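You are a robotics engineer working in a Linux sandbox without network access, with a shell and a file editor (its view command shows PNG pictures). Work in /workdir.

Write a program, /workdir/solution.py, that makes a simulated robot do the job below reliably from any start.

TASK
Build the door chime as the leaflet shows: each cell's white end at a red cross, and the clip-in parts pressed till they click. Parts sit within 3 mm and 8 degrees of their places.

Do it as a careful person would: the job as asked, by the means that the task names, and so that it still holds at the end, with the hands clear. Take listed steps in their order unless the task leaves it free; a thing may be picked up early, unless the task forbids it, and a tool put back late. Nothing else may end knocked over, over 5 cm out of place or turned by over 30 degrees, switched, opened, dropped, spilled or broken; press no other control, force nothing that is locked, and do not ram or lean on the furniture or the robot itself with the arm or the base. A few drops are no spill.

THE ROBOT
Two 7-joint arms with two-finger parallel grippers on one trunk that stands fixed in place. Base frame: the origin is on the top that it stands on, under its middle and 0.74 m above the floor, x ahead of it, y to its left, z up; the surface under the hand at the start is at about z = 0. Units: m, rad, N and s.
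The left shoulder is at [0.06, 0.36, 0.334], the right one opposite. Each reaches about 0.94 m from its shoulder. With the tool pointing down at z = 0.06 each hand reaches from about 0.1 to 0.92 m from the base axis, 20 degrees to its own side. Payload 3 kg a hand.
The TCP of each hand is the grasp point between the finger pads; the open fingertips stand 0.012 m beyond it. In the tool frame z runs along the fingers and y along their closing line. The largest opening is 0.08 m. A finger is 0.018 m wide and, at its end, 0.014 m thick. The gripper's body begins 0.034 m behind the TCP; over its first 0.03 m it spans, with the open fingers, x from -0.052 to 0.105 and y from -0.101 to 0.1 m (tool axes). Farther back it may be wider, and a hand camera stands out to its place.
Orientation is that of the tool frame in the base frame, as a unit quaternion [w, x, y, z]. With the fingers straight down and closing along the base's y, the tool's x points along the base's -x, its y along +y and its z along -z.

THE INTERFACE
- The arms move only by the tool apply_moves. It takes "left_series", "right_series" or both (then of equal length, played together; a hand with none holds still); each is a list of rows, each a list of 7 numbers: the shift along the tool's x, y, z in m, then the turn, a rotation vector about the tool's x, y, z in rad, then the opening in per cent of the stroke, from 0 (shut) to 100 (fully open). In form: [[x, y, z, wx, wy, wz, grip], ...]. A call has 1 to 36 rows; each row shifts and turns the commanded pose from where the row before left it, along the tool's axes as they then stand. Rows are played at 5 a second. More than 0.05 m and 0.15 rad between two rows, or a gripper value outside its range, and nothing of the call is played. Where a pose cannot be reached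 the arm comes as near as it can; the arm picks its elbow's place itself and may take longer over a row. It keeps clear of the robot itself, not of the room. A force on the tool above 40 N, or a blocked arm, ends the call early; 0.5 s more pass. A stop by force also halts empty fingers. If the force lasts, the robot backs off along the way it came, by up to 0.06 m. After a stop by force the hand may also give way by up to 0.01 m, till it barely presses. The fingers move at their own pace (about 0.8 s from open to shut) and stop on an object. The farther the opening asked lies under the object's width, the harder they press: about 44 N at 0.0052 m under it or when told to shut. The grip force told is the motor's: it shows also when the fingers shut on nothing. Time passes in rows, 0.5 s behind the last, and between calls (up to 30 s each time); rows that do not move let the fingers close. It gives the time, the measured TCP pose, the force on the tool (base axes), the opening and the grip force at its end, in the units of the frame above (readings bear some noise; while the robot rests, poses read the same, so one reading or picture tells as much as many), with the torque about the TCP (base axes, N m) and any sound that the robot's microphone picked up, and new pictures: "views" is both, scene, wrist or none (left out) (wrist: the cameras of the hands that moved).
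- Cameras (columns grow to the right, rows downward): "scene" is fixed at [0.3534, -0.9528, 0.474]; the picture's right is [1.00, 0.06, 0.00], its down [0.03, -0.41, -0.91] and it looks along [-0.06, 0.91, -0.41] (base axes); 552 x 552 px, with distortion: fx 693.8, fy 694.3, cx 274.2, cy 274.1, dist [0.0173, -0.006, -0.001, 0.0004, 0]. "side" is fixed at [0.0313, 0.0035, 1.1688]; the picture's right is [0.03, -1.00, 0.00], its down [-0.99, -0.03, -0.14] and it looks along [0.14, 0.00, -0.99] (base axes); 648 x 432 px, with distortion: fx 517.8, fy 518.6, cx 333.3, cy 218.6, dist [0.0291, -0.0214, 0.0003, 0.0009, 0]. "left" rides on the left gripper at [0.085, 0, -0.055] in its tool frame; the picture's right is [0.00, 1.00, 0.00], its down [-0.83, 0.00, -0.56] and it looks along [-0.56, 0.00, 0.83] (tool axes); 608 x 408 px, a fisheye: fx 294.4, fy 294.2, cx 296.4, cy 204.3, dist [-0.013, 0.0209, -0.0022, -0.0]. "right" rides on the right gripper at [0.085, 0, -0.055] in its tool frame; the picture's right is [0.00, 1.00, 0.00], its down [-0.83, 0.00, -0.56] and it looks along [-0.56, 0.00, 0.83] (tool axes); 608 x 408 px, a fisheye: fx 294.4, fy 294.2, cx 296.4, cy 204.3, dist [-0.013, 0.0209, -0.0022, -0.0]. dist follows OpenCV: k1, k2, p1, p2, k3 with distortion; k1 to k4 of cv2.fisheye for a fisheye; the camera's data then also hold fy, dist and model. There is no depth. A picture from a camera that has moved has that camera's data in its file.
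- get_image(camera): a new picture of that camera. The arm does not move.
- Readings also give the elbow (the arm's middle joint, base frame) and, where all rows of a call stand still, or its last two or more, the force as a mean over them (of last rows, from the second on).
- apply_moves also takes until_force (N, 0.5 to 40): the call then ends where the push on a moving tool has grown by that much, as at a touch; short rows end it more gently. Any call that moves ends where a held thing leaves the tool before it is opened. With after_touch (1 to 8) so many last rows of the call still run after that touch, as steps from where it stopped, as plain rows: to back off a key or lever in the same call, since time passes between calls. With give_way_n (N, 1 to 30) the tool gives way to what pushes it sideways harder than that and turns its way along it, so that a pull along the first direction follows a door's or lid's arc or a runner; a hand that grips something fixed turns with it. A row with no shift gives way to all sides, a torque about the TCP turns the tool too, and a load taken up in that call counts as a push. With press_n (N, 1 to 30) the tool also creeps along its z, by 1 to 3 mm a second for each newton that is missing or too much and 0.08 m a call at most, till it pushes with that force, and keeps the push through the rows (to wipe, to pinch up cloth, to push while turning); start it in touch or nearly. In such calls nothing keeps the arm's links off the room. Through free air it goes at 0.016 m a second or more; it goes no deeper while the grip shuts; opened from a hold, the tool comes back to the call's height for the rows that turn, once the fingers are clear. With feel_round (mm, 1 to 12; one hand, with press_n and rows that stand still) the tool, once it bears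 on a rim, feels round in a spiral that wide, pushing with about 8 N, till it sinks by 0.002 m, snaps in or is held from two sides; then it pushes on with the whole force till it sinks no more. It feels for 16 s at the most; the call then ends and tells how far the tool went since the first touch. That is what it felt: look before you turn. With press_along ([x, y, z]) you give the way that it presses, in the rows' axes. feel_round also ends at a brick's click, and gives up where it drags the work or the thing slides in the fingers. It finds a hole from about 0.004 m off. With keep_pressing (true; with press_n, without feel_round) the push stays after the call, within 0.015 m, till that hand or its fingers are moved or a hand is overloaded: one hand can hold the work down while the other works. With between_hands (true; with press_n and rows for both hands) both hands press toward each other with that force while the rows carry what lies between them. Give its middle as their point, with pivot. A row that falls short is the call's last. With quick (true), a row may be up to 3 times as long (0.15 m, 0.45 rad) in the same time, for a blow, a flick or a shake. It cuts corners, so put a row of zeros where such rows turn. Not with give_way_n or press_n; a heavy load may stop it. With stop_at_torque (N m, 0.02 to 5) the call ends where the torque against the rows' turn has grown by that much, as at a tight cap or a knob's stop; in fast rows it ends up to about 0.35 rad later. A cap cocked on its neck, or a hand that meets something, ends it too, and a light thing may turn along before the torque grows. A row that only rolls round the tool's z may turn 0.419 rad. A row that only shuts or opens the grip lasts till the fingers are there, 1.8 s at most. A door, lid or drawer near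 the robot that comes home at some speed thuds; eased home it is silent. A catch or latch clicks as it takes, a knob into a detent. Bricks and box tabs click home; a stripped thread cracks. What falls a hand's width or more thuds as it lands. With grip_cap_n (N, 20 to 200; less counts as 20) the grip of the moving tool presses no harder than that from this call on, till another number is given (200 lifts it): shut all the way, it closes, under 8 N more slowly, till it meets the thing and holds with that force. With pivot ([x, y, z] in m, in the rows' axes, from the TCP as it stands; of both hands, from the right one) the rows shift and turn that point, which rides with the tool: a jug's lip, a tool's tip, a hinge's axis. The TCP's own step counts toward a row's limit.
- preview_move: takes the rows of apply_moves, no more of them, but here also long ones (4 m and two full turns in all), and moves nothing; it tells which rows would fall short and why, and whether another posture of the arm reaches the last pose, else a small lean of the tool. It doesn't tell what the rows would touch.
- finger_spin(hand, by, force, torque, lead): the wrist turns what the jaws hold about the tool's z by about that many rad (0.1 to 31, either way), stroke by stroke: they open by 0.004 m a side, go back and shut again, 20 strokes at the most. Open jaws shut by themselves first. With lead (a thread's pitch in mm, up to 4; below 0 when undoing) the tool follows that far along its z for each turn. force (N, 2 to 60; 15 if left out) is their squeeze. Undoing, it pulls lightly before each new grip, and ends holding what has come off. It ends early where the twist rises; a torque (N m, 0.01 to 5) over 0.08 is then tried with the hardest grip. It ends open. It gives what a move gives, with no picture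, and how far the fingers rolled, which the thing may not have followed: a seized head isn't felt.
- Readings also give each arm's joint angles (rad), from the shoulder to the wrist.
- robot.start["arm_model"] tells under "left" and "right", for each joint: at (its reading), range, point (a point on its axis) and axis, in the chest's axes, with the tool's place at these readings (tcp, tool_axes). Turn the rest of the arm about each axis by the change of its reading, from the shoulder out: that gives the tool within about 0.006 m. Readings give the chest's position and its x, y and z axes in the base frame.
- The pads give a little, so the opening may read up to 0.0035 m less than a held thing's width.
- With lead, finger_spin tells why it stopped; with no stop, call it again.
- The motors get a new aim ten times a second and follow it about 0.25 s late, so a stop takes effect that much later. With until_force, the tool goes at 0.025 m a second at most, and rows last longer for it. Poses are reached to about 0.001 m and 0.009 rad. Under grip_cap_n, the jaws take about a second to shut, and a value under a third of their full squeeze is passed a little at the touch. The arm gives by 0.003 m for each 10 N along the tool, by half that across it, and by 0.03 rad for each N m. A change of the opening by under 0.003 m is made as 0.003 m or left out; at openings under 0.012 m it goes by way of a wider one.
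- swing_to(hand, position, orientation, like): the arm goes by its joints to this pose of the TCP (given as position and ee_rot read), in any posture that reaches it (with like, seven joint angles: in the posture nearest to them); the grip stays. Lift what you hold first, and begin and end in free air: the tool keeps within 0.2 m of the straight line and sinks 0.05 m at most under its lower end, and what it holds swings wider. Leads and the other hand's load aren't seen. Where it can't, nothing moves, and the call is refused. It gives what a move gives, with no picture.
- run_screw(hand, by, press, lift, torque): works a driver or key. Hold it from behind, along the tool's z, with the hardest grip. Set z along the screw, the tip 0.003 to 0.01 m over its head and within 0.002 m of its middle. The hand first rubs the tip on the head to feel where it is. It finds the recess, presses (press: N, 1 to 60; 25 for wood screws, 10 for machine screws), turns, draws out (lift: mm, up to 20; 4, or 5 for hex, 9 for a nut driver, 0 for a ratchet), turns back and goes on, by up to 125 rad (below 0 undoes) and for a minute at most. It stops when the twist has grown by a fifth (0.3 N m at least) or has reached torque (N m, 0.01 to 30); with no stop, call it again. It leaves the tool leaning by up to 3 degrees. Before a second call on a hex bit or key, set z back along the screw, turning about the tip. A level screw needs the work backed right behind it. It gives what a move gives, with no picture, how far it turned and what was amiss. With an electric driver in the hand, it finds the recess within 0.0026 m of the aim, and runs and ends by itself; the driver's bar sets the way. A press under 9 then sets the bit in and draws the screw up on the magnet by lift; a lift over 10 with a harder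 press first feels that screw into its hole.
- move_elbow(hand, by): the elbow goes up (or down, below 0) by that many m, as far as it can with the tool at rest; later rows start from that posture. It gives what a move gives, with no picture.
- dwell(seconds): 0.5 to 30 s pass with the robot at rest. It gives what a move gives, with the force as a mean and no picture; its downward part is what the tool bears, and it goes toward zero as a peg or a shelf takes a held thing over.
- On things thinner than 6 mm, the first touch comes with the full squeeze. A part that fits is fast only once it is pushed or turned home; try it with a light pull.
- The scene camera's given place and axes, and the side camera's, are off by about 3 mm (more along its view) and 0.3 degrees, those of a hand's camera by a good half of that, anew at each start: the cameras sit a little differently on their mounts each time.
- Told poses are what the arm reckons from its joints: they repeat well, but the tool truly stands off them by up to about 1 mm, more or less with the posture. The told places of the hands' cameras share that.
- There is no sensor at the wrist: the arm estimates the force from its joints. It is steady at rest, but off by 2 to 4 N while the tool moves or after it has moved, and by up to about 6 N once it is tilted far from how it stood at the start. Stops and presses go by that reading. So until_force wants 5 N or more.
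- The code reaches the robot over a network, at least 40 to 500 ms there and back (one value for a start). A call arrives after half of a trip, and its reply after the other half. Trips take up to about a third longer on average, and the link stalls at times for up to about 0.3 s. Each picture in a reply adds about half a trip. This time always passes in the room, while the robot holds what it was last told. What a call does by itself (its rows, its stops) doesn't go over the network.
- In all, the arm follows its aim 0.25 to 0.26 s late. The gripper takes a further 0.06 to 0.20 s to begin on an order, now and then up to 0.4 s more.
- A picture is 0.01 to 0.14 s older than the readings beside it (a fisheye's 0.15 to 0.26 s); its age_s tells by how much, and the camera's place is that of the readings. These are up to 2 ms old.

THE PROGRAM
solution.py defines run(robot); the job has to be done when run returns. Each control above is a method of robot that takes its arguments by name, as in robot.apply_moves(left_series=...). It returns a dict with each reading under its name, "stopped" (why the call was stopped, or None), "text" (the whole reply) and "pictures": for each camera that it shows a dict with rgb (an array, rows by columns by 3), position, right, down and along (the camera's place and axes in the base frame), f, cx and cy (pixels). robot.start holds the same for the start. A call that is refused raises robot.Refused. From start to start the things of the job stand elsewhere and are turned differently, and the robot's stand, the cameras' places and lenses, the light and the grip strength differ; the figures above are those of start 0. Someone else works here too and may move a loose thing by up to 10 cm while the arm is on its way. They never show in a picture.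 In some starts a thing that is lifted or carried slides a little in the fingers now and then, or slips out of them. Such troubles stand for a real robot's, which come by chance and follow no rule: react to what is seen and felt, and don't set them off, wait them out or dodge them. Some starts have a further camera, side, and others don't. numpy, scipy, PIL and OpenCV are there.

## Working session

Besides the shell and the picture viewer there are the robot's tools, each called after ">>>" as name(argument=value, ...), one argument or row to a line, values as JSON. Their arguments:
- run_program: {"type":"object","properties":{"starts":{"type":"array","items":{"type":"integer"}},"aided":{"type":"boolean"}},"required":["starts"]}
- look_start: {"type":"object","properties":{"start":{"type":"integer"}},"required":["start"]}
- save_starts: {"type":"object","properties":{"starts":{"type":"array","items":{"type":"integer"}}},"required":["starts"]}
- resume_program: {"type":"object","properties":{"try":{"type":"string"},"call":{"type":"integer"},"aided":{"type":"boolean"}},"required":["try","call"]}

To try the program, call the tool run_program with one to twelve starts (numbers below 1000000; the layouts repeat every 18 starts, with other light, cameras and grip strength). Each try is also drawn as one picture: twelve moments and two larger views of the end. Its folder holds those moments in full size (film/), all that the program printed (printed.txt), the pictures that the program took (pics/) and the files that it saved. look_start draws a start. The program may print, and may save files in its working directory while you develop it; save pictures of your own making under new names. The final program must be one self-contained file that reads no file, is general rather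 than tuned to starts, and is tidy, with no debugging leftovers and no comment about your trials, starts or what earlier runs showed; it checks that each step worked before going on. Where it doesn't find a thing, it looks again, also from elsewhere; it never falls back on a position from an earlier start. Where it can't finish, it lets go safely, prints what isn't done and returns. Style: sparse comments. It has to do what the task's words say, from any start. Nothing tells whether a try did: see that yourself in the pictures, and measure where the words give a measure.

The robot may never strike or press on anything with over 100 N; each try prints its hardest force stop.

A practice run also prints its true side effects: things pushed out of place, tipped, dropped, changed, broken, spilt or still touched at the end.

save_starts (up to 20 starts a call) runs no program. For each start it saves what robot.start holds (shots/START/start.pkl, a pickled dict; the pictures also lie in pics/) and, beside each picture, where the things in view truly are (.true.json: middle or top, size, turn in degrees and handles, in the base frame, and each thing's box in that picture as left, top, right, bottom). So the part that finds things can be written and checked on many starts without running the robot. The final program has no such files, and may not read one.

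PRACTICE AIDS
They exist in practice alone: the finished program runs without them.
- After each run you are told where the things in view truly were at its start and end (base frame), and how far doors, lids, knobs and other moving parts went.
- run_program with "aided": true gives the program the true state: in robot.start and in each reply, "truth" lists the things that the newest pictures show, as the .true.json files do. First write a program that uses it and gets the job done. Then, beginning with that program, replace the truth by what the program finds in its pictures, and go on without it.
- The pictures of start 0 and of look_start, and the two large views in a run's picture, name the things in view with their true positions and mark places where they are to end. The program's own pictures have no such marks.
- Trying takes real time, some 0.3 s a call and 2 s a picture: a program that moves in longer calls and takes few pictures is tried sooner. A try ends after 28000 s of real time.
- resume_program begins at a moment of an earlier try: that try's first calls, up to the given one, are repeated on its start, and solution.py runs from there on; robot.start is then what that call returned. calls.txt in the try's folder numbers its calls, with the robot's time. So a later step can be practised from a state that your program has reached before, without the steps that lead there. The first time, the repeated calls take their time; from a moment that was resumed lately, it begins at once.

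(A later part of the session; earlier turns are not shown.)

```bash
cd /workdir; cat src/c_wfind.py src/c_xchart.py src/d_arm.py src/e_room.py
```

```text
# ---------------------------------------------------------------- finding things

ON_TABLE = (8 * MM, 8 * MM, 0.7 * MM, 0.003, 0.003, 0.2)
ASKEW = (8 * MM, 8 * MM, 6 * MM, 0.3, 0.3, 0.3)


def blobs(view, kind, expected):
    """How far off, and where, a view has patches of a part's paint that are not expected there."""
    accounted = cv2.dilate(np.isin(expected, (UNKNOWN, kind.paint)).astype(np.uint8), np.ones((5, 5), np.uint8))
    mask = cv2.morphologyEx(((view.paints == kind.paint) & (accounted == 0)).astype(np.uint8), cv2.MORPH_OPEN, np.ones((3, 3), np.uint8))
    _, _, stats, centres = cv2.connectedComponentsWithStats(mask)
    places = []
    for area, ray in zip(stats[1:, cv2.CC_STAT_AREA], view.rays(centres[1:])):
        distance = (view.pose[2, 3] - 0.015) / max(-ray[2], 1e-3)
        faces = 4 * kind.body.prod() / kind.body
        if distance < 0.65 and 0.25 * faces.min() < area * (distance / view.focal[0]) ** 2 < 2.5 * faces.sum():
            places.append((distance, view.pose[:3, 3] + ray * distance))
    return places


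class Patch:
    """A square of a view around a place, against which poses of a part are scored."""
    SIZE = 64

    def __init__(self, view, kind, place, others):
        self.view, self.kind = view, kind
        sight = place - view.pose[:3, 3]
        across = unit(np.cross(sight, view.pose[:3, 1]))
        self.steps = np.array([across, np.cross(unit(sight), across)]) * (2.6 * kind.shape.radius + 0.016) / self.SIZE
        self.rays = unit(sight + (np.indices((self.SIZE, self.SIZE)).reshape(2, -1).T - self.SIZE / 2) @ self.steps)
        self.behind = view.render(self.rays, others)
        pixels = view.project(view.pose[:3, 3] + self.rays)
        colours = view.sample(pixels)
        self.seen = view.covers(pixels) & (self.behind[1] != UNKNOWN)
        cost = paint_cost(colours, self.behind[1])
        plain = self.seen & (cost < 0.12)
        light = np.median(colours[plain].sum(1) / self.behind[2][plain].sum(1)) if plain.sum() > 200 else 1.0
        self.tones = tone(colours / np.clip(light, 0.6, 1.3))
        self.background = np.minimum(cost, 0.4)

    def gains(self, colour):
        """For each pixel, how much better that colour explains it than what lies behind the part."""
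        return self.seen * (self.background - np.minimum(np.linalg.norm(self.tones - tone(colour), axis=-1), 0.45) + 0.1)

    def gain(self, pose):
        """The summed gain of the part in that pose, and the area that it covers (square m)."""
        _, _, colour, met = self.view.render_over(self.rays, self.kind.shape, pose, self.behind)
        return np.array([self.gains(colour)[met].sum(), self.seen[met].sum()]) * np.sum(self.steps[0] ** 2)

    def slide(self, poses):
        """Shifts each pose level to where it explains the most; returns the gains and the shifted poses."""
        shape, origin, size = self.kind.shape, self.view.pose[:3, 3], self.SIZE
        paints, rises = np.repeat(np.unique(shape.paint), 3), np.tile([0, 0.5, 1], len(np.unique(shape.paint)))
        spectra = np.fft.rfft2(self.gains(shaded(paints, rises)[:, None]).reshape(-1, size, size))
        shifts = (np.indices((size, size)).reshape(2, -1).T + size // 2) % size - size // 2
        found = []
        for pose in poses:
            depth, face = shape.cast(apply(inverse(pose), origin), self.rays @ pose[:3, :3])
            rise = np.round(2 * np.clip(shape.planes[face, :3] @ pose[2, :3], 0, 1)) / 2
            masks = np.isfinite(depth) & (shape.paint[face] == paints[:, None]) & (rise == rises[:, None])
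            gains = np.fft.irfft2((spectra * np.fft.rfft2(masks.reshape(-1, size, size)).conj()).sum(0)).ravel()
            best = np.argmax(np.where(np.linalg.norm(shifts, axis=1) < size / 4, gains, -np.inf))
            sight = apply(pose, self.kind.centre) - origin
            moved = sight + shifts[best] @ self.steps
            found.append((gains[best], shifted(pose, moved * sight[2] / moved[2] - sight)))
        return found


class Sighting:
    """A fitted pose of a part. worth: colour evidence; quality: share of edges found; lead: its lead over other poses."""

    def __init__(self, kind, pose, patches, others, sigma, reaches=(5, 3, 2)):
        self.kind, self.sigma = kind, sigma
        self.pose, self.quality = fit([patch.view for patch in patches], kind.shape, pose, others, sigma, reaches)
        gain, area = sum(patch.gain(self.pose) for patch in patches)
        self.match, self.worth, self.lead = gain / max(area, 1e-9), gain * (1 + self.quality), 1.0

    def good(self):
        return self.quality > 0.5 and self.match > (0.05 if self.quality > 0.7 else 0.12)


def turn_between(kind, first, second):
    """The least turn between two poses of a part, leaving out what its symmetry hides."""
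    if kind is CELL:
        return np.arccos(np.clip(first[:3, 0] @ second[:3, 0], -1, 1))
    if kind in (STRAP, SHORT_BAR, LONG_BAR):
        return np.arccos(np.clip(np.abs(np.sum(first[:3, :3] * second[:3, :3], 0)).min(), 0, 1))
    return min(gap(first @ twin, second)[1] for twin in kind.twins)


def identify(views, kind, place, others, floor=0.0, sigma=ON_TABLE, rests=None):
    """Tries every way in which the part can lie at that place; the last view leads."""
    patches = [Patch(view, kind, place, others) for view in views]
    guesses = []
    for up in rests or kind.rests:
        found = patches[-1].slide([kind.resting(up, yaw, place, floor) for yaw in np.arange(0, 360, 10) * DEG])
        gains = np.array([gain for gain, _ in found])
        guesses += [found[peak] for peak in np.flatnonzero((gains >= np.roll(gains, 1)) & (gains > np.roll(gains, -1)))]
    guesses.sort(key=lambda guess: -guess[0])
    sightings = []
    for gain, pose in guesses:
        if len(sightings) < 8 and gain > 0.6 * guesses[0][0] and all(turn_between(kind, pose, s.pose) > 0.3 for s in sightings):
            sightings.append(Sighting(kind, pose, patches, others, sigma))
    if not sightings:
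        return None
    best = max(sightings, key=lambda sighting: sighting.worth)
    rivals = [sighting.worth for sighting in sightings if turn_between(kind, sighting.pose, best.pose) > 0.5]
    best.lead = 1 - max(rivals, default=0) / max(best.worth, 1e-9)
    return best


# ---------------------------------------------------------------- the table from above

# The mix of red, green and blue in which a bar's top edge stands out from wood.
GLINTS = {SHORT_BAR: (-0.47, 0, 1), LONG_BAR: (0.5, 0.5, -1.8)}


def gather(views, images, points, scene=()):
    """What each view's image has at a grid of points, and whether the view shows them."""
    values, shown = [], []
    for view, image in zip(views, images):
        near = np.linalg.norm(points - view.pose[:3, 3], axis=-1) < 0.72
        pixels = np.full(near.shape + (2,), -9, np.float32)
        pixels[near] = view.project(points[near])
        values.append(cv2.remap(image.astype(np.float32), pixels, None, cv2.INTER_LINEAR))
        shown.append(cv2.remap(view.expected(list(scene)), pixels, None, cv2.INTER_NEAREST) != UNKNOWN)
    return np.array(values), np.array(shown)


def averaged(values, shown):
    return (np.sum(values * shown, 0) / np.maximum(shown.sum(0), 1)).astype(np.float32)


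def bare(views, points, scene=()):
    """Whether some view sees the table's wood at the points, and whether any view shows them."""
    wood, shown = gather(views, [view.wood for view in views], points, scene)
    return np.any((wood > 0.5) & shown, 0), shown.any(0)


class Chart:
    """A square in the x-y plane of a pose, in cells of that size."""

    def __init__(self, pose, half, cell):
        self.pose, self.cell, self.middle = pose, cell, round(half / cell)
        cells = np.indices(2 * [2 * self.middle + 1]).transpose(1, 2, 0)
        self.offsets, self.points = (cells - self.middle) * cell, self.places(cells)

    def places(self, cells, yaw=0.0):
        return apply(self.pose, (cells - self.middle) * self.cell @ yawed(yaw).T[:2])

    def morph(self, mask, operation, width):
        disc = cv2.getStructuringElement(cv2.MORPH_ELLIPSE, 2 * [round(width / self.cell / 2) * 2 + 1])
        return cv2.morphologyEx(mask.astype(np.uint8), operation, disc) > 0

    def over(self, values, x, y):
        """For each cell, the mean over a rectangle (mm) beside it."""
        spans = np.array([x, y]) * MM / self.cell
        size = np.round(np.ptp(spans, axis=1) / 2 - 0.01).astype(int) * 2 + 1
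        return np.roll(cv2.blur(values, size[::-1].tolist()), -np.round(spans.mean(1)).astype(int), (0, 1))

    def search(self, layers, score, yaws):
        """The best score of a pattern in the layers, and the pose at which it gets it."""
        found = []
        for yaw in np.radians(yaws):
            turn = cv2.getRotationMatrix2D((self.middle, self.middle), -yaw / DEG, 1)
            scores = score(*(cv2.warpAffine(layer.astype(np.float32), turn, layer.shape) for layer in layers))
            cell = np.array(np.unravel_index(scores.argmax(), scores.shape))
            found.append((scores.max(), frame(self.places(cell, yaw), self.pose[:3, :3] @ yawed(yaw))))
        return max(found, key=lambda option: option[0])


def table_chart(height=0.0):
    return Chart(frame((0.35, 0, height)), 0.9, 2 * MM)


def find_plate(views):
    """Finds the mat's green border, then the plate on it; its pockets tell which way round it lies."""
    chart = table_chart()

    def border(mat):
        return sum(chart.over(mat, about(140), about(6, 99 * side)) + chart.over(mat, about(10, 131 * side), about(105)) for side in (1, -1))
    green = averaged(*gather(views, [view.paints == MAT for view in views], chart.points))
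    score, pose = chart.search([green], border, np.arange(0, 180, 3))
    views = sorted(views, key=lambda view: np.linalg.norm(view.pose[:3, 3] - pose[:3, 3]))[:4]
    fits = [fit(views, PLATE, pose @ frame(PLATE_TOP * EZ, yawed(turn)), [], (0.01, 0.01, 1e-4, 1e-3, 1e-3, 0.05)) for turn in (0, np.pi)]
    pose, quality = max(fits, key=lambda option: option[1])
    return pose if score > 1.4 and quality > 0.35 else None


def find_leaflet(views):
    """Finds the leaflet's foot: a wide patch without wood that is pale along its front."""
    chart = table_chart()
    wood, _ = bare(views, chart.points)
    pale = averaged(*gather(views, [view.paints == WHITE for view in views], chart.points))

    def foot(wood, pale):
        sides = sum(chart.over(wood, about(9, 219 * side), (1, 30)) - chart.over(wood, about(9, 201 * side), (1, 30)) for side in (1, -1))
        return chart.over(pale - wood, about(209), (1, 15)) + chart.over(wood, about(209), (-15, -1)) + sides / 4
    score, pose = chart.search([wood, pale], foot, np.arange(-120, -60))
    return pose if score > 1.5 else None


def find_clutter(chart, strange):
    """A box around each patch of strange cells, somewhat higher than it is wide."""
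    boxes = []
    count, labels = cv2.connectedComponents(chart.morph(strange, cv2.MORPH_OPEN, 0.016).astype(np.uint8))
    for label in range(1, count):
        middle, size, angle = cv2.minAreaRect(chart.points[labels == label][:, :2].astype(np.float32))
        half = np.array(size) / 2 + 4 * MM
        boxes.append(Boxes.around([((*-half, 0), (*half, min(3 * half.min(), 0.15)))], frame((*middle, 0), yawed(angle * DEG))))
    return boxes


def find_bar(views, kind, chart, yaws, scene, allowed=True):
    """Finds the top edge of a bar in the chart's plane; also tells how much of its length shows."""
    glints, shown = gather(views, [view.image @ GLINTS[kind] for view in views], chart.points, scene)
    flank = 3 + 3 * chart.cell / MM

    def edge(glint, known):
        beside = np.maximum(*(chart.over(glint, about(0.5), about(1, flank * side)) for side in (1, -1)))
        ridge = np.tanh(np.maximum(chart.over(glint, about(0.5), about(1)) - beside, 0) / 20) - 0.25
        return chart.over(ridge * (chart.over(known, about(1), about(flank + 1)) > 0.99), about(kind.body[0] / MM), about(0.5)) / 0.75
    score, pose = chart.search([averaged(glints, shown), shown.any(0) & allowed], edge, yaws)
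    return pose @ frame(-2 * kind.centre), score


# ---------------------------------------------------------------- the arms' kinematics

LINKS = [frame((length, -np.sin(twist) * offset, np.cos(twist) * offset), rot(twist * EX)) for length, offset, twist in zip(
    (0, 0, 0, 0.0825, -0.0825, 0, 0.088), (0.334, 0, 0.316, 0, 0.384, 0, 0), np.array([0, -1, 1, 1, -1, 1, 1]) * np.pi / 2)]
FLANGE = frame((0, 0, 0.207), rot(np.pi * EZ))
ZERO = np.array([0, 0, 0, 0, 0, np.pi, 0])
DOWN = np.diag([-1.0, 1.0, -1.0])


def spun(angles):
    """Turns about z, as poses."""
    poses = np.zeros(np.shape(angles) + (4, 4)) + np.eye(4)
    poses[..., 0, 0] = poses[..., 1, 1] = np.cos(angles)
    poses[..., 1, 0], poses[..., 0, 1] = np.sin(angles), -np.sin(angles)
    return poses


class Chain:
    """One arm's joints. Angles are those of the link table; readings() gives them as the robot counts them."""

    def __init__(self, side, model):
        mirror = 1 if side == "right" else -1
        self.base = frame((0.06, -0.36 * mirror, 0))
        self.signs = np.array([mirror, 1, mirror, -1, mirror, -1, mirror])
        self.low, self.high = np.sort(self.angles(np.transpose(model["range"])), 0)

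    def angles(self, readings):
        return ZERO + self.signs * np.asarray(readings)

    def readings(self, angles):
        return ((angles - ZERO) * self.signs).tolist()

    def links(self, angles):
        """The poses of the seven links and of the tool."""
        pose, poses, turns = self.base, [], spun(angles)
        for joint, link in enumerate(LINKS):
            pose = pose @ link @ turns[..., joint, :, :]
            poses.append(pose)
        return np.stack(poses + [pose @ FLANGE], -3)

    def slack(self, angles):
        return np.minimum(angles - self.low, self.high - angles).min(-1)

    def postures(self, tool, count=72):
        """All postures that reach a pose of the tool, sampled over the last joint."""
        q7 = np.tile(np.linspace(self.low[6], self.high[6], count), 2)
        wrist = inverse(self.base) @ tool @ inverse(FLANGE) @ spun(-q7) @ inverse(LINKS[6])
        back = np.einsum("nij,ni->nj", wrist[:, :3, :3], LINKS[0][:3, 3] - wrist[:, :3, 3])
        upper, fore = np.hypot(0.316, 0.0825), np.hypot(0.384, 0.0825)
        with np.errstate(invalid="ignore"):
            inner = np.arccos((upper ** 2 + fore ** 2 - np.sum(back ** 2, 1)) / (2 * upper * fore))
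            q4 = inner - np.pi - np.arctan2(0.0825, 0.316) - np.arctan2(0.0825, 0.384)
            forearm = LINKS[2] @ LINKS[3] @ spun(q4) @ LINKS[4]
            shoulder = -np.einsum("nij,ni->nj", forearm[:, :3, :3], forearm[:, :3, 3])
            q6 = np.arctan2(back[:, 0], back[:, 1]) + np.repeat([1, -1], count) * np.arccos(shoulder[:, 2] / np.hypot(*back.T[:2]))
        q6 = (q6 - self.low[5]) % (2 * np.pi) + self.low[5]
        seen = np.einsum("nij,nj->ni", (LINKS[5] @ spun(q6))[:, :3, :3], back) * shoulder[:, :1]
        q5 = -np.arctan2(seen[:, 1], seen[:, 0])
        rest = LINKS[3] @ spun(q4) @ LINKS[4] @ spun(q5) @ LINKS[5] @ spun(q6)
        axes = wrist[:, :3, :3] @ rest[:, :3, :3].transpose(0, 2, 1)
        angles = np.vstack([np.c_[np.arctan2(way * axes[:, 1, 2], way * axes[:, 0, 2]), way * np.arccos(np.clip(axes[:, 2, 2], -1, 1)),
                                  np.arctan2(way * axes[:, 2, 1], -way * axes[:, 2, 0]), q4, q5, q6, q7] for way in (1, -1)])
        return angles[self.slack(angles) > 0]

    def follow(self, angles, tool):
        """The nearest postures that reach a pose close by."""
        for _ in range(3):
            poses = self.links(angles)
            here, axes = poses[:, 7], poses[:, :7, :3, 2]
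            slopes = np.concatenate([np.cross(axes, here[:, None, :3, 3] - poses[:, :7, :3, 3]), axes], 2)
            miss = np.c_[tool[:3, 3] - here[:, :3, 3], 0.5 * np.cross(here[:, :3, :3], tool[None, :3, :3], axis=1).sum(2)]
            pull = np.linalg.solve(slopes.transpose(0, 2, 1) @ slopes + 1e-4 * np.eye(6), miss[..., None])
            angles = angles + (slopes @ pull)[..., 0]
        return angles


# ---------------------------------------------------------------- keeping clear of things

class Boxes:
    """Oriented boxes: their centres, their axes (as rows) and their half sizes."""

    def __init__(self, centres, axes, halves):
        self.centres, self.axes, self.halves = centres, axes, halves

    @staticmethod
    def around(bounds, pose=np.eye(4), margin=0.0):
        bounds = np.array(bounds, float).reshape(-1, 2, 3)
        return Boxes(apply(pose, bounds.mean(1)), np.tile(pose[:3, :3].T, (len(bounds), 1, 1)), np.ptp(bounds, axis=1) / 2 + margin)

    def __add__(self, other):
        return Boxes(np.r_[self.centres, other.centres], np.r_[self.axes, other.axes], np.r_[self.halves, other.halves])

    def __getitem__(self, which):
        return Boxes(self.centres[which], self.axes[which], self.halves[which])

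    def carried(self, poses):
        """The boxes at each of the poses, one set after the other."""
        turns = poses[:, :3, :3].transpose(0, 2, 1)
        return Boxes((self.centres @ turns + poses[:, None, :3, 3]).reshape(-1, 3),
                     (self.axes @ turns[:, None]).reshape(-1, 3, 3), np.tile(self.halves, (len(poses), 1)))

    def distances(self, points):
        local = points @ self.axes.reshape(-1, 3).T - np.einsum("mij,mj->mi", self.axes, self.centres).ravel()
        return np.linalg.norm(np.maximum(np.abs(local).reshape(len(points), -1, 3) - self.halves, 0), axis=-1)

    def lowest(self, up=EZ):
        return self.centres @ up - np.sum(np.abs(self.axes @ up) * self.halves, 1)

    def gaps(self, other):
        """For each box, a lower bound on its distance from the other boxes, up to 4 cm."""
        gaps = np.full(len(self.centres), 0.04)
        near = other.distances(self.centres) - np.linalg.norm(self.halves, axis=1)[:, None] < 0.04
        mine, theirs = np.nonzero(near)
        a, b = self[mine], other[theirs]
        axes = np.concatenate([a.axes, b.axes, unit(np.cross(a.axes[:, :, None], b.axes[:, None]) + 1e-6).reshape(-1, 9, 3)], 1)
        reach = sum(np.abs(axes @ boxes.axes.transpose(0, 2, 1)) @ boxes.halves[..., None] for boxes in (a, b))
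        np.minimum.at(gaps, mine, (np.abs(axes @ (b.centres - a.centres)[..., None]) - reach).max(1)[:, 0])
        return gaps


@functools.lru_cache(64)
def hand_boxes(opening):
    half = opening / 2 / MM
    bounds = [((-30, -104, -105), (30, 104, -34)), ((-52, -18, -82), (0, 18, -44)),
              ((0, -20, -88), (75, 20, -55)), ((70, -22, -85), (99, 22, -49))]
    for side in (1, -1):
        for width, inner, outer, back, tip in ((9, 0, 14.2, 4, 12.3), (9.5, 0, 17, -3, 4), (11, 0, 22, -13, -3), (12, 3, 29, -34, -13)):
            bounds.append(((-width, side * (half + inner), back), (width, side * (half + outer), tip)))
    return Boxes.around(np.array(bounds) * MM)


# The arm as spheres: link (from the shoulder out), place on that link, radius.
SPHERES = np.array([
    (0, 0, -80, 0, 62), (0, 0, -30, 0, 62), (0, 0, 0, -120, 62), (0, 0, 0, -170, 62),
    (1, 0, 0, 30, 62), (1, 0, 0, 80, 62), (1, 0, -120, 0, 62), (1, 0, -170, 0, 62),
    (2, 0, 0, -60, 55), (2, 0, 0, -100, 62), (2, 80, 60, 0, 57), (2, 80, 20, 0, 57),
    (3, 0, 0, 20, 57), (3, 0, 0, 60, 57), (3, -80, 95, 0, 62), (3, -80, 60, 0, 57),
    (4, 0, 0, -220, 62), (4, 0, 50, -180, 52), (4, 0, 80, -130, 38), (4, 0, 88, -70, 38), (4, 0, 35, 0, 58), (4, 0, 75, 0, 58),
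    (5, 0, 0, 0, 60), (5, 85, 30, 0, 52), (5, 85, -10, 0, 52), (6, 0, 0, 75, 48), (6, 42, 42, 80, 28), (6, 42, -42, 80, 28)])
SPHERE_LINKS, RADII = SPHERES[:, 0], SPHERES[:, 4] * MM


def column(place, radius, height):
    spoke = Boxes.around([((-radius, -0.414 * radius, 0), (radius, 0.414 * radius, height))])
    return spoke.carried(np.array([frame(place, yawed(yaw)) for yaw in np.radians([0, 45, 90, 135])]))


TRUNK = Boxes.around([((-0.15, -0.028, 0.084), (0.066, 0.028, 0.1)), ((-0.025, -0.025, 0), (0.025, 0.025, 1.2))]
                     + [((-0.1, y - 0.095, 0), (0.075, y + 0.095, 0.06)) for y in (0.36, -0.36)])
TRUNK = sum([column((0.06, y, 0), *size) for y in (0.36, -0.36) for size in ((0.078, 0.06), (0.066, 0.14))], TRUNK + column((0, 0, 0), 0.047, 0.07))


def spheres(links):
    links = links[:, SPHERE_LINKS]
    return np.einsum("nsij,sj->nsi", links[..., :3, :3], SPHERES[:, 1:4] * MM) + links[..., :3, 3]


class Room:
    """What one arm has to keep clear of: small things in detail and in bulk, large things, and the other arm."""

    def __init__(self, chain, detail, bulk, large, other_links):
        self.chain, self.other = chain, spheres(other_links[None])[0]
        large = large + TRUNK + hand_boxes(0.08)[:4].carried(other_links[None, 7])
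        large = Boxes(large.centres, large.axes, large.halves + 5 * MM)
        self.detail, self.bulk = detail + large, bulk + large

    def tool_gaps(self, tools, boxes):
        boxes = boxes.carried(tools)
        return np.minimum(boxes.gaps(self.detail), boxes.lowest()).reshape(len(tools), -1).min(1)

    def arm_gaps(self, angles, hand):
        """The room that the arm's links have, less a margin, for each posture."""
        links = self.chain.links(angles)
        centres, count = spheres(links), len(angles)
        outer, inner = SPHERE_LINKS >= 2, SPHERE_LINKS <= 1
        moving = centres[:, outer]
        things = np.minimum(self.bulk.distances(moving.reshape(-1, 3)).min(1).reshape(count, -1), moving[..., 2]) - RADII[outer]
        other = np.linalg.norm(centres[:, 4:, None] - self.other, axis=-1) - RADII[4:, None] - RADII - 0.02
        own = np.linalg.norm(centres[:, -10:, None] - centres[:, None, inner], axis=-1) - RADII[-10:, None] - RADII[inner]
        around = np.concatenate([centres[:, inner], np.broadcast_to(self.other, centres.shape)], 1)
        local = (around - links[:, None, 7, :3, 3]) @ links[:, 7, :3, :3]
        tool = hand.distances(local.reshape(-1, 3)).min(1).reshape(count, -1) - np.r_[RADII[inner], RADII + 0.02]
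        return np.min([gaps.reshape(count, -1).min(1) for gaps in (things, other, own, tool)], 0) - 0.008
```

```bash
cd /workdir; cat src/f_move.py src/g_grips.py
```

```text
# ---------------------------------------------------------------- moving an arm

SLACK = 0.07
HOME = np.array([0, -0.45, 0, -2.35, 0, 1.9, 0])


class Trouble(Exception):
    """A step did not go as planned."""


def line(start, end, step=0.015, turn=0.07, extra_roll=0.0, bulge=(0, 0, 0), ease=False):
    """Poses from start (left out) to end; the roll about the tool's z may go the long way round."""
    *_, z, w = Rotation.from_matrix(start[:3, :3].T @ end[:3, :3]).as_quat(canonical=True)
    roll = 2 * np.arctan2(z, w) + extra_roll
    lean = Rotation.from_matrix(start[:3, :3].T @ end[:3, :3] @ rot(-roll * EZ)).as_rotvec()
    shift = end[:3, 3] - start[:3, 3]
    length = max((np.linalg.norm(shift) + 4 * np.linalg.norm(bulge)) / step, np.hypot(np.linalg.norm(lean), roll) / turn)
    count = int(length * (1.6 if ease else 1)) + 1
    shares = np.arange(1, count + 1) / count
    if ease:
        shares = (1 - np.cos(np.pi * shares)) / 2
    poses = np.tile(np.eye(4), (count, 1, 1))
    poses[:, :3, :3] = start[:3, :3] @ rot(np.outer(shares, lean)) @ rot(np.outer(shares, roll * EZ))
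    poses[:, :3, 3] = start[:3, 3] + np.outer(shares, shift) + np.outer(4 * shares * (1 - shares), bulge)
    return poses


def trace(room, starts, poses, hand, jump=0.3):
    """Follows the poses from each posture, as the robot's controller does; tells how many poses each one gets through."""
    chain, angles, path = room.chain, starts, []
    for pose in poses:
        angles = chain.follow(angles, pose)
        path.append(angles)
    path = np.stack(path, 1)
    slack = np.minimum(SLACK, chain.slack(starts) - 0.01)[:, None]
    least = np.minimum(0, room.arm_gaps(starts, hand) - MM)[:, None].repeat(len(poses), 1)
    fine = (chain.slack(path) > slack) & (np.abs(np.diff(path, axis=1, prepend=starts[:, None])).max(2) < jump) & (path[..., 3] < -0.7)
    fine = np.logical_and.accumulate(fine, 1)
    if fine.any():
        fine[fine] = room.arm_gaps(path[fine], hand) > least[fine]
    return path, np.logical_and.accumulate(fine, 1).sum(1)


def entries(room, goal, rise, hand, near=HOME):
    """Postures above the goal, by at least the rise, from which the arm can go straight down to it."""
    chain = room.chain
    angles = chain.postures(goal)
    angles = angles[chain.slack(angles) > SLACK + 0.05]
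    if len(angles):
        gaps = room.arm_gaps(angles, hand)
        costs = (np.abs(angles - near) + np.abs(angles - HOME) * [1, 0, 2, 0, 1, 0, 0.3]).sum(1)
        costs -= 8 * np.minimum(chain.slack(angles), 0.3) + 80 * np.minimum(gaps, 0.04)
        angles = angles[gaps > 0.004][np.argsort(costs[gaps > 0.004])[:48:3]]
    if not len(angles):
        return []
    poses = line(goal, shifted(goal, (rise + 0.09) * EZ))
    poses = poses[:np.argmin(np.r_[room.tool_gaps(poses, hand) > 0, False])]
    needed = max(np.sum(poses[:, 2, 3] < goal[2, 3] + rise), 1)
    if len(poses) < max(needed, 1):
        return []
    path, counts = trace(room, angles, poses, hand, 0.15)
    return [postures[count - 1] for postures, count in zip(path, counts) if count >= needed]


def joint_route(room, start, goals, hand, load, random):
    """Postures to swing through, found by growing trees from both ends."""
    chain = room.chain
    tightest = room.tool_gaps(chain.links(np.array([start, goals[0]]))[:, 7], load).min()
    margin = min(0.03, 0.8 * tightest, tightest - 2 * MM)
    least = min(0, room.arm_gaps(start[None], hand)[0] - 2 * MM)

    def free(first, second):
        path = np.linspace(first, second, int(np.abs(second - first).max() / 0.05) + 2)
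        return room.arm_gaps(path, hand).min() > least and room.tool_gaps(chain.links(path)[:, 7], load).min() > margin

    for goal in goals[:4]:
        if free(start, goal):
            return [goal]
    trees = [[[start]], [[goal] for goal in goals[:4]]]
    for attempt in range(600):
        side = attempt % 2
        branch = trees[side][int(random.random() ** 2 * len(trees[side]))]
        aim = np.where(random.random(7) < 0.5, HOME, trees[1 - side][0][0]) + random.normal(0, 0.4, 7)
        via = np.clip(branch[-1] + random.uniform(0, 0.7, 7) * (aim - branch[-1]), chain.low + 0.2, chain.high - 0.2)
        if not free(branch[-1], via):
            continue
        trees[side].append(branch + [via])
        for other in sorted(trees[1 - side], key=lambda other: np.abs(other[-1] - via).max())[:2]:
            if free(via, other[-1]):
                route = branch + [via] + other[::-1]
                return (route[::-1] if side else route)[1:]
    return None


class Arm:
    """One arm: its readings, its camera, and moves that keep clear of a room."""

    def __init__(self, robot, side):
        self.robot, self.side = robot, side
        self.chain = Chain(side, robot.start["arm_model"][side])
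        self.mount = CAMERA
        self.parking = np.array([0.9 if side == "left" else -0.9, -0.45, 0, -2.2, 0, 1.75, 0])
        self.opening, self.held = 0.08, None
        self.random = np.random.default_rng(0)
        self.take(robot.start)

    def take(self, reply):
        def reading(name):
            return np.array(reply[f"{self.side}_{name}"], float)
        self.pose = frame(reading("position"), Rotation.from_quat(np.roll(reading("ee_rot"), -1)).as_matrix())
        self.angles, self.width = self.chain.angles(reading("joint angles")), float(reading("width"))
        return reply

    def parked(self):
        return gap(self.pose, self.chain.links(self.parking)[7])[0] < 0.03

    def strain(self, places):
        return np.abs(np.linalg.norm(places[..., :2] - self.chain.base[:2, 3], axis=-1) - 0.43)

    def boxes(self):
        """The hand, and the hand with what it holds."""
        hand = hand_boxes(max(self.width, self.opening))
        return hand, hand + Boxes.around(self.held.kind.shape.bounds, self.held.in_hand) if self.held else hand

    def play(self, poses, look=False, **options):
        """Takes the tool through the poses, and stops where the robot stops it; look: with a picture at the end."""
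        rows, last = [], self.pose
        for pose in list(poses) + look * [poses[-1]]:
            rows.append([*step_between(np.eye(4), inverse(last) @ pose).round(6).tolist(), float(np.clip(self.opening / 0.08, 0, 1)) * 100])
            last = pose
        for first in range(0, len(rows), 36):
            views = "wrist" if look and first + 36 >= len(rows) else "none"
            try:
                reply = self.take(self.robot.apply_moves(**{f"{self.side}_series": rows[first:first + 36]}, views=views, **options))
            except self.robot.Refused as refusal:
                raise Trouble(f"the {self.side} arm cannot make that move: {refusal}") from None
            if reply["stopped"]:
                break
        return reply

    def glide(self, poses, look=False, **options):
        reply = self.play(poses, look, **options)
        if reply["stopped"]:
            raise Trouble(f"the {self.side} arm stopped: {reply['stopped']}")
        return self.view(reply) if look else None

    def view(self, reply):
        return View(reply["pictures"][self.side], self.width, self.mount)

    def rise(self, height, opening=None, look=False):
        """Goes straight up, after the fingers have gone to that opening."""
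        poses = list(line(self.pose, shifted(self.pose, height * EZ), 0.03, ease=True))
        if opening is not None:
            self.opening, poses = opening, [self.pose] + poses
        return self.glide(poses, look)

    def draw_back(self):
        """Goes up and then toward the shoulder, away from whatever stands at the back of the table."""
        high = shifted(self.pose, max(0.36 - self.pose[2, 3], 0) * EZ)
        inward = (self.chain.base[:3, 3] - high[:3, 3]) * [1, 1, 0]
        back = shifted(high, inward * np.clip((0.46 - high[0, 3]) / inward[0], 0, 1))
        self.glide([*line(self.pose, high, 0.03), *line(high, back, 0.04)])

    def swing(self, angles, stride=0.9):
        for posture in np.linspace(self.angles, angles, int(np.abs(angles - self.angles).max() / stride) + 2)[1:]:
            tool = self.chain.links(posture)[7]
            try:
                reply = self.take(self.robot.swing_to(
                    hand=self.side, position=tool[:3, 3].tolist(), like=self.chain.readings(posture),
                    orientation=np.roll(Rotation.from_matrix(tool[:3, :3]).as_quat(), 1).tolist()))
            except self.robot.Refused:
                return stride > 0.3 and self.swing(angles, stride / 2)
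            if reply["stopped"]:
                raise Trouble(f"the {self.side} arm stopped: {reply['stopped']}")
        return True

    def straight_way(self, room, hover, goal):
        """Poses that lead to the hover without a change of posture, and leave the way down to the goal open."""
        hand, load = self.boxes()
        margin = min(0.015, 0.8 * room.tool_gaps(np.array([self.pose, hover]), load).min())
        outward = unit(((self.pose[:3, 3] + hover[:3, 3]) / 2 - self.chain.base[:3, 3]) * [1, 1, 0])
        for step, up, out in ((0.045, 0, 0), (0.02, 0, 0), (0.045, 0.04, 0), (0.045, 0.1, 0.04), (0.045, 0.05, 0.12)):
            for extra_roll in (0, 2 * np.pi, -2 * np.pi):
                poses = line(self.pose, hover, step, 3.1 * step, extra_roll, up * EZ + out * outward, ease=True)
                if len(poses) > 68 or room.tool_gaps(poses, load).min() <= margin:
                    continue
                whole = np.concatenate([poses, line(hover, goal)])
                if trace(room, self.angles[None], whole, hand)[1][0] == len(whole):
                    return poses
        return None

    def headroom(self, room, height):
        """How much of that height the tool can go straight up."""
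        hand, load = self.boxes()
        upward = line(self.pose, shifted(self.pose, height * EZ))
        clear = room.tool_gaps(upward, load) > min(0, room.tool_gaps(self.pose[None], load)[0] - MM)
        return height * min(trace(room, self.angles[None], upward, hand)[1][0], np.argmin(np.r_[clear, False])) / len(upward)

    def swing_clear(self, room, goals):
        """Lifts the tool and swings to one of the postures; where the robot refuses that, it goes by way of a higher one."""
        for level in (0.19, 0.3, 0.4):
            height = self.headroom(room, np.clip(level - self.pose[2, 3], 0, 0.15))
            if height > 0.02:
                self.rise(height)
            route = joint_route(room, self.angles, goals, *self.boxes(), self.random) if goals else None
            if route and all(self.swing(posture) for posture in route):
                return
        raise Trouble(f"no way for the {self.side} arm")

    def travel(self, room, goal, rise=0.0):
        """Goes to a pose the rise above the goal, in a posture from which the goal can be reached; gives the view there."""
        hover = shifted(goal, rise * EZ)
        for _ in range(4):
            way = self.straight_way(room, hover, goal)
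            if way is None:
                self.swing_clear(room, entries(room, goal, rise, self.boxes()[0], self.angles))
                continue
            view = self.glide(way[::-2][::-1], look=True, quick=True)
            if np.dot(gap(self.pose, hover), (1, 0.2)) < 0.012:
                return view
        raise Trouble(f"no way for the {self.side} arm")

    def lower(self, goal, force=7.0, slowly=0.0):
        """Goes over the goal and down to it, the last stretch slowly, unless it meets something; tells whether it heard a click."""
        height = self.pose[2, 3] - goal[2, 3]
        over, low = (shifted(goal, min(rest, height) * EZ) for rest in (max(height - 0.01, slowly), slowly))
        stretches = [(self.pose, over, 0.005), (over, low, 0.005), (low, goal, 0.0017)]
        poses = [pose for start, end, step in stretches if max(gap(start, end)) > 1e-5 for pose in line(start, end, step, 0.03)]
        return bool(self.play(poses or [goal], until_force=force).get("heard"))


# ---------------------------------------------------------------- ways to hold a part

AXES = [sign * axis for axis in np.eye(3) for sign in (1, -1)]
PAD = np.stack(np.meshgrid(np.linspace(-8, 8, 7), 0, np.linspace(-4, 11.5, 11)), -1).reshape(-1, 3) * MM
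SKEWS = sorted(itertools.product((0, 20, -20, 35, -35, 52, -52), (0, 15, -15, 30, -30), (0, 9, -9, 18, -18)),
               key=lambda skew: np.abs(skew) @ (0.3, 1, 2.5))


class Grip:
    """A pose of the tool in a part's frame, the part's width there, and how far to open for it.

    shut: that pose once the pads have turned the part square to themselves."""

    def __init__(self, kind, pose, across, opening):
        self.pose, self.width, self.opening = pose, 2 * kind.body @ np.abs(across), min(opening, 0.08)
        squaring = Rotation.align_vectors([across], [pose[:3, 1]])[0].as_matrix()
        offset = squaring @ (pose[:3, 3] - kind.centre)
        self.shut = frame(kind.centre + offset - across * (offset @ across), squaring @ pose[:3, :3])


def up_axis(pose):
    return max(AXES, key=lambda axis: pose[2, :3] @ axis)


def tool_axes(closing, back):
    return np.c_[np.cross(back, closing), closing, -back]


def best_hold(kind, across, axes, ups, play):
    """The grip with these tool axes that has the most pad on the part and keeps the hand off the table under each up axis."""
    half, slant = kind.body @ np.abs(across), across @ axes[:, 1]
    width = 2 * half / slant + 0.018 * abs(across @ axes[:, 0]) + 0.008 * abs(across @ axes[:, 2])
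    steps = np.stack(np.meshgrid(np.arange(-14, 15, 1.5), 0, np.arange(-30, 5)), -1).reshape(-1, 3) * MM @ axes.T
    steps -= np.outer((steps + 0.008 * axes[:, 2]) @ across / slant, axes[:, 1])
    hand = hand_boxes(min(width + play, 0.08))
    for up in ups:
        steps = steps[(kind.centre + steps) @ up + hand.lowest(axes.T @ up).min() > (kind.shape.corners @ up).min() + 1.8 * MM]
    pads = steps[:, None] + PAD @ axes.T
    faces = np.array([pads + ((side * half - pads @ across) / slant)[..., None] * axes[:, 1] for side in (1, -1)])
    overlap = np.all(np.abs(faces) <= kind.body + 1e-6, (0, 3)).mean(1)
    own = Boxes.around(kind.shape.bounds)
    for index in np.argsort(4 * np.linalg.norm(steps, axis=1) - overlap):
        if overlap[index] < 0.2 or width > 0.074:
            break
        pose = frame(kind.centre + steps[index], axes)
        if hand_boxes(width + 6 * MM).carried(pose[None]).gaps(own).min() > 1.4 * MM:
            return Grip(kind, pose, across, width + play)
    return None


@functools.cache
def turning_grips(kind, up, new_up):
    """Grips that pick a part up with one axis up and put it down with another; the tool leans between the two."""
    up, new_up = np.array(up), np.array(new_up)
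    grips = [best_hold(kind, across, tool_axes(across, np.cos(lean) * up + np.sin(lean) * new_up), (up, new_up), 0.012)
             for lean in np.radians([35, 55, 45]) for across in AXES if abs(up @ new_up) + abs(across @ up) + abs(across @ new_up) < 0.5]
    return [grip for grip in grips if grip]


@functools.cache
def shifting_grips(kind, up, skew):
    """Grips that only move a part; skew: the tool's lean, and how far it is turned and tipped against the part's sides."""
    up, (lean, turn, tip) = np.array(up), np.radians(skew)
    grips = [best_hold(kind, across, rot(turn * up) @ rot(tip * np.cross(across, up)) @ rot(lean * across) @ tool_axes(across, up), (up,), 0.009)
             for across in AXES if abs(across @ up) < 0.5]
    return [grip for grip in grips if grip]


def table_grips(kind, up, new_up):
    if up @ new_up < 0.5:
        return turning_grips(kind, tuple(up), tuple(new_up))
    return (grip for skew in SKEWS for grip in shifting_grips(kind, tuple(up), skew))


@functools.cache
def turns_needed(kind, up, limit=2):
    """How many quarter turns stand a part up; 9 if there is no way."""
    if up[2] > 0.5:
        return 0
    if limit == 0 or kind.body @ np.abs(up) > 0.05:
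        return 9
    return min([1 + turns_needed(kind, tuple(axis), limit - 1) for axis in AXES if turning_grips(kind, up, tuple(axis))] + [9])


@functools.cache
def seat_grips(kind):
    """Grips from straight above for putting a part in. A bar is taken so that one end lies under the camera."""
    across, width = np.eye(3)[kind.seat_axis], 2 * kind.body[kind.seat_axis]
    asides = (0, 3 * MM, -3 * MM) if kind is MOUNT else (kind.body[0] - 0.075,) if kind in BARS else (0,)
    return [Grip(kind, frame(kind.seat_height * EZ, tool_axes(sign * across, EZ)) @ frame(aside * EX), sign * across, width + 0.012)
            for aside in asides for sign in (1, -1)]
```

```bash
cd /workdir; cat src/h_bench.py src/i_plan.py
```

```text
# ---------------------------------------------------------------- what is where

class Part:
    """A loose part. checked: seen from close by; sigma: how its pose may vary; in_hand: its pose in the holding tool's frame."""

    def __init__(self, kind, pose, sigma=ON_TABLE):
        self.kind, self.pose, self.sigma = kind, pose, sigma
        self.checked, self.in_hand, self.setbacks = False, None, 0

    @property
    def centre(self):
        return apply(self.pose, self.kind.centre)

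    def distance(self, place):
        return bulk_box(self.kind.shape, self.pose).distances(place[None]).min()


def bulk_box(shape, pose, margin=0.0):
    return Boxes.around([(shape.corners.min(0), shape.corners.max(0))], pose, margin)


def leaflet_boxes(pose):
    """The leaflet's sloping front, its back, and the wall behind the table; before it is found, wherever these may be."""
    if pose is None:
        return Boxes.around([((0.42, -2, 0), (1.5, 2, 0.27)), ((0.69, -2, 0), (1.5, 2, 2))])
    slope = pose @ frame(axes=rot(np.arctan2(265, 145) * EX))
    return (Boxes.around([((-0.21, 0, -0.05), (0.21, 0.302, 0))], slope)
            + Boxes.around([((-0.21, 0.06, 0), (0.21, 0.195, 0.1)), ((-0.21, 0.1, 0), (0.21, 0.195, 0.17))], pose)
            + Boxes.around([((0.11, -2, 0), (0.5, 2, 2))], frame(apply(pose, (0, 0.0965, 0)))))


def holder_boxes(part):
    """The tray under a cell, or the rack under a bar."""
    if part.kind is CELL:
        return Boxes.around([((-0.045, -0.02, -TRAY_FLOOR), (0.045, 0.02, 0.006))], part.pose)
    return Boxes.around([((x - 0.009, -0.027, -RACK_FLOOR), (x + 0.009, 0.027, 0.007)) for x in (0.05, -0.05)], part.pose)


class Bench:
    """All that is known about the things on the table."""

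    def __init__(self, robot):
        self.arms = [Arm(robot, side) for side in ("left", "right")]
        self.plate = self.leaflet = self.free = self.last_aim = None
        self.last_seen = {}
        self.loose, self.seated, self.holders = [], [], []
        self.clutter = [Boxes.around([((0.1, -2, 0), (1.5, 2, 0.06))])]

    def built(self):
        return [] if self.plate is None else [(PLATE, self.plate)] + [(kind.shape, self.plate @ seat) for kind, seat in self.seated]

    def scene(self, without=None):
        """The (shape, pose) of each known thing."""
        things = self.built() + [(part.kind.shape, part.pose) for part in self.loose if part is not without]
        things += [(arm.held.kind.shape, arm.pose @ arm.held.in_hand) for arm in self.arms if arm.held and arm.held is not without]
        return things + ([] if self.leaflet is None else [(LEAFLET, self.leaflet)])

    def room(self, arm, without=None, parked=False):
        detail = bulk = sum(self.holders + self.clutter, Boxes.around([]))
        things = [(shape, pose, 0.0) for shape, pose in self.built()]
        things += [(part.kind.shape, part.pose, (1 if part.checked else 3) * MM) for part in self.loose if part is not without]
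        for shape, pose, margin in things:
            detail, bulk = detail + Boxes.around(shape.bounds, pose, margin), bulk + bulk_box(shape, pose, margin)
        other = self.other(arm)
        return Room(arm.chain, detail, bulk, leaflet_boxes(self.leaflet), other.chain.links(other.parking if parked else other.angles))

    def other(self, arm):
        return self.arms[1 - self.arms.index(arm)]

    def arms_for(self, place):
        """The arms, the one that works more easily at that place first."""
        return sorted(self.arms, key=lambda arm: arm.strain(place) + 0.08 * arm.parked())

    def spots(self, room, near):
        """Free places on the table at which to put a part down, the handiest first."""
        clearance = room.bulk.distances(self.free + 0.02 * EZ).min(1)
        strain = np.min([arm.strain(self.free) for arm in self.arms], 0)
        costs = 0.4 * np.linalg.norm(self.free - near, axis=1) + strain - 3 * np.minimum(clearance, 0.13)
        spots = []
        for index in np.argsort(costs):
            if clearance[index] > 0.06 and len(spots) < 6 and all(np.linalg.norm(self.free[index] - spot) > 0.12 for spot in spots):
                spots.append(self.free[index])
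        return spots

    def missing(self):
        """The kinds of which fewer parts are known than the chime has."""
        known = [part.kind for part in self.loose + [arm.held for arm in self.arms if arm.held]] + [kind for kind, _ in self.seated]
        return [kind for kind, count in KIT.items() if known.count(kind) < count]

    def clearances(self, places, parts=()):
        """How far places on the table are from the robot, the leaflet, the plate and those parts; 0 if out of reach."""
        boxes = TRUNK + leaflet_boxes(self.leaflet) + bulk_box(PLATE, self.plate)
        boxes = sum([bulk_box(part.kind.shape, part.pose) for part in parts], boxes)
        near = (np.linalg.norm(places - self.plate[:3, 3], axis=-1) < 0.8) & (places[..., 0] > 0.03)
        clearances = np.zeros(near.shape)
        for box in range(len(boxes.centres)):
            distances = boxes[[box]].distances(places[near] * [1, 1, 0] + 0.01 * EZ)[:, 0]
            clearances[near] = np.minimum(clearances[near], distances) if box else distances
        return clearances

    def chart_table(self, views):
        """Finds the parts, what holds them, the other things that stand about, and the free places."""
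        self.clutter = []
        self.notice_bars(views)
        self.notice(views)
        self.holders = [holder_boxes(part) for part in self.loose if part.kind in (CELL, *BARS)]
        chart = table_chart()
        wood, shown = bare(views, chart.points, [(LEAFLET, self.leaflet)])
        self.clutter = find_clutter(chart, shown & ~wood & (self.clearances(chart.points, self.loose) > 0.015))
        free = chart.morph(chart.morph(wood, cv2.MORPH_CLOSE, 0.024), cv2.MORPH_ERODE, 0.1)
        free &= (np.linalg.norm(chart.points - self.plate[:3, 3], axis=-1) < 0.62) & (chart.points[..., 0] > 0.1)
        self.free = chart.points[::10, ::10][free[::10, ::10]]

    def notice_bars(self, views):
        for kind in set(BARS) & set(self.missing()):
            chart = table_chart(RACK_FLOOR + 2 * kind.body[2])
            allowed = (self.clearances(chart.points) > 0.02) & (np.linalg.norm(chart.points - self.plate[:3, 3], axis=-1) < 0.65)
            pose, score = find_bar(views, kind, chart, np.arange(0, 180, 1.5), [(LEAFLET, self.leaflet)], allowed)
            if score > 0.35:
                self.loose.append(Part(kind, pose))

    def gone(self, view, part):
        points = apply(part.pose, part.kind.centre + part.kind.body * (np.indices((5, 5, 5)).reshape(3, -1).T - 2) / 3)
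        sights, pixels = points - view.pose[:3, 3], view.project(points)
        depth, behind, _ = view.render(unit(sights), self.scene(part))
        seen = view.covers(pixels) & (behind != UNKNOWN) & (depth > np.linalg.norm(sights, axis=1))
        columns, rows = np.round(pixels[seen]).astype(int).T
        return seen.mean() > 0.7 and np.linalg.norm(sights[0]) < 0.45 and np.mean(view.paints[rows, columns] == part.kind.paint) < 0.04

    def supports(self, kind, place):
        """The heights at which a part may lie there, each with how level it then lies."""
        foot = place[None] * [1, 1, 0]
        if bulk_box(PLATE, self.plate).distances(foot).min() == 0:
            return [(floor, ASKEW) for floor in (2 * MM, PLATE_TOP + 3 * MM, PLATE_TOP + 15 * MM, PLATE_TOP + 30 * MM)]
        in_tray = kind is CELL and (not self.holders or any(holder.distances(foot).min() == 0 for holder in self.holders))
        return [(TRAY_FLOOR * in_tray, ON_TABLE), (4 * MM, ASKEW)]

    def recognise(self, views, paint, place, without=None):
        """The sighting of a part of that paint which explains the views best, or None."""
        sightings = []
        for kind in [kind for kind in KIT if kind.paint == paint]:
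            for floor, sigma in self.supports(kind, place):
                if not any(sighting.kind is kind and sighting.quality > 0.7 for sighting in sightings):
                    sight = place - views[-1].pose[:3, 3]
                    sighting = identify(views, kind, place + sight * (floor + 0.015 - place[2]) / sight[2], self.scene(without), floor, sigma)
                    sightings += [sighting] if sighting and sighting.good() else []
        return max(sightings, key=lambda sighting: sighting.worth, default=None)

    def notice(self, views, anything=False):
        """Forgets the parts that the views show to be gone, and adds those that they show anew: the missing ones, or any."""
        def wanted():
            return [kind for kind in (KIT if anything else self.missing()) if kind not in BARS]
        self.loose = [part for part in self.loose if part.kind in BARS or not any(self.gone(view, part) for view in views)]
        hints, tried = [], []
        for view in views if wanted() else []:
            expected = view.expected(self.scene())
            hints += [(distance, place, kind.paint, view) for kind in wanted() for distance, place in blobs(view, kind, expected)]
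        for distance, place, paint, view in sorted(hints, key=lambda hint: (hint[2] == GREY, hint[0])):
            taken = [TRUNK] + [bulk_box(part.kind.shape, part.pose, 7 * MM) for part in self.loose if paint in (part.kind.paint, GREY)]
            taken += self.clutter if distance > 0.25 else []
            if (paint not in [kind.paint for kind in wanted()] or np.linalg.norm(place - self.plate[:3, 3]) > 0.7
                    or any(boxes.distances(place[None]).min() < 5 * MM for boxes in taken)
                    or any(seen is view and np.linalg.norm(place - other) < 0.01 for other, seen in tried)):
                continue
            tried.append((place, view))
            sighting = self.recognise([view], paint, place)
            if sighting:
                self.loose.append(Part(sighting.kind, sighting.pose, sighting.sigma))


# ---------------------------------------------------------------- planning a part's way to its place

RISE = 0.05
YAWS = np.arange(0, 360, 30) * DEG


class Move:
    """One pick and one put: the arm, its grip, and the part's pose afterwards (seat: that pose on the plate)."""

    def __init__(self, arm, grip, pose, seat=None):
        self.arm, self.grip, self.pose, self.seat = arm, grip, pose, seat


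class Planner:
    """Finds moves for a part. shunned: (arm, tool pose) pairs that are not to be used."""

    def __init__(self, bench, part, shunned=()):
        self.bench, self.part, self.kind, self.shunned = bench, part, part.kind, shunned
        self.rooms = {arm: bench.room(arm, part, parked=True) for arm in bench.arms}
        self.reached, self.planned, self.last_moves = {}, {}, []
        self.spots = bench.spots(self.rooms[bench.arms[0]], part.centre)

    def reaches(self, arm, tool, opening, margin=1.5 * MM):
        room, hand = self.rooms[arm], hand_boxes(opening)
        key = (arm.side, tool.round(4).tobytes(), opening)
        if hand.carried(tool[None]).gaps(room.detail).min() < margin:
            return False
        if any(arm is other and np.dot(gap(tool, pose), (1, 0.05)) < 0.01 for other, pose in self.shunned):
            return False
        if len(self.reached) > 1500:
            raise Trouble(f"no way found for the {self.kind.name}")
        if key not in self.reached:
            self.reached[key] = len(entries(room, tool, RISE, hand)) > 0
        return self.reached[key]

    def seatings(self, place):
        """The ways to hold the part in its seat; where the hand has no room for that, it goes in a little tipped."""
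        plate = self.bench.plate
        for tips in ((0,), (6, -6, 9, -9)):
            moves = [Move(arm, grip, plate @ seat, seat) for tip in tips for grip in seat_grips(self.kind)
                     for arm in self.bench.arms_for(plate[:3, 3])
                     for seat in [place @ twin @ frame(axes=rot(tip * DEG * EX)) for twin in self.kind.twins]
                     if self.reaches(arm, shifted(plate @ seat @ grip.pose, self.kind.let_go * EZ), grip.width + 4 * MM, 0.5 * MM)]
            if moves:
                return moves
        raise Trouble(f"no hand gets to the place of the {self.kind.name}")

    def first_move(self, pose, spare):
        """spare: how many moves may come before the seating."""
        key = (pose.round(4).tobytes(), spare)
        if key not in self.planned:
            last = (move for move in self.last_moves if pose[2, 2] > 0.95 and self.reaches(move.arm, pose @ move.grip.pose, move.grip.opening))
            ups = [up for up in sorted(AXES, key=lambda up: turns_needed(self.kind, tuple(up))) if turns_needed(self.kind, tuple(up)) < spare]
            staged = (move for up in ups for move in self.stagings(pose, up) if self.first_move(move.pose, spare - 1))
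            self.planned[key] = next(itertools.chain(last, staged), None)
        return self.planned[key]

    def stagings(self, pose, new_up):
        """Moves to a free spot on the table that leave the part with that axis up."""
        picks = ((arm, grip) for grip in table_grips(self.kind, up_axis(pose), new_up) for arm in self.bench.arms_for(pose[:3, 3])
                 if self.reaches(arm, pose @ grip.pose, grip.opening))
        for arm, grip in itertools.islice(picks, 3):
            for target in self.puts(arm, pose @ grip.pose, grip.shut, grip.opening, new_up):
                yield Move(arm, grip, target)

    def puts(self, arm, tool, hold, opening, up):
        """Poses on the table at which the arm can put the part down; hold: the tool's pose in the part's frame."""
        for spot in self.spots:
            for target in sorted([self.kind.resting(up, yaw, spot) for yaw in YAWS], key=lambda target: gap(tool, target @ hold)[1]):
                if self.reaches(arm, target @ hold, opening, 8 * MM):
                    yield target

    def toward(self, place):
        """The first of the fewest moves that stand the part up and bring it to that place on the plate."""
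        self.last_moves = self.seatings(place)
        least = turns_needed(self.kind, tuple(up_axis(self.part.pose)))
        for spare in range(least, min(least + 3, 5)):
            move = self.first_move(self.part.pose, spare)
            if move:
                return move
        raise Trouble(f"no way to take the {self.kind.name} where it lies")

    def aside(self):
        """A move that only takes the part out of the way, or None."""
        return next(self.stagings(self.part.pose, up_axis(self.part.pose)), None)
```

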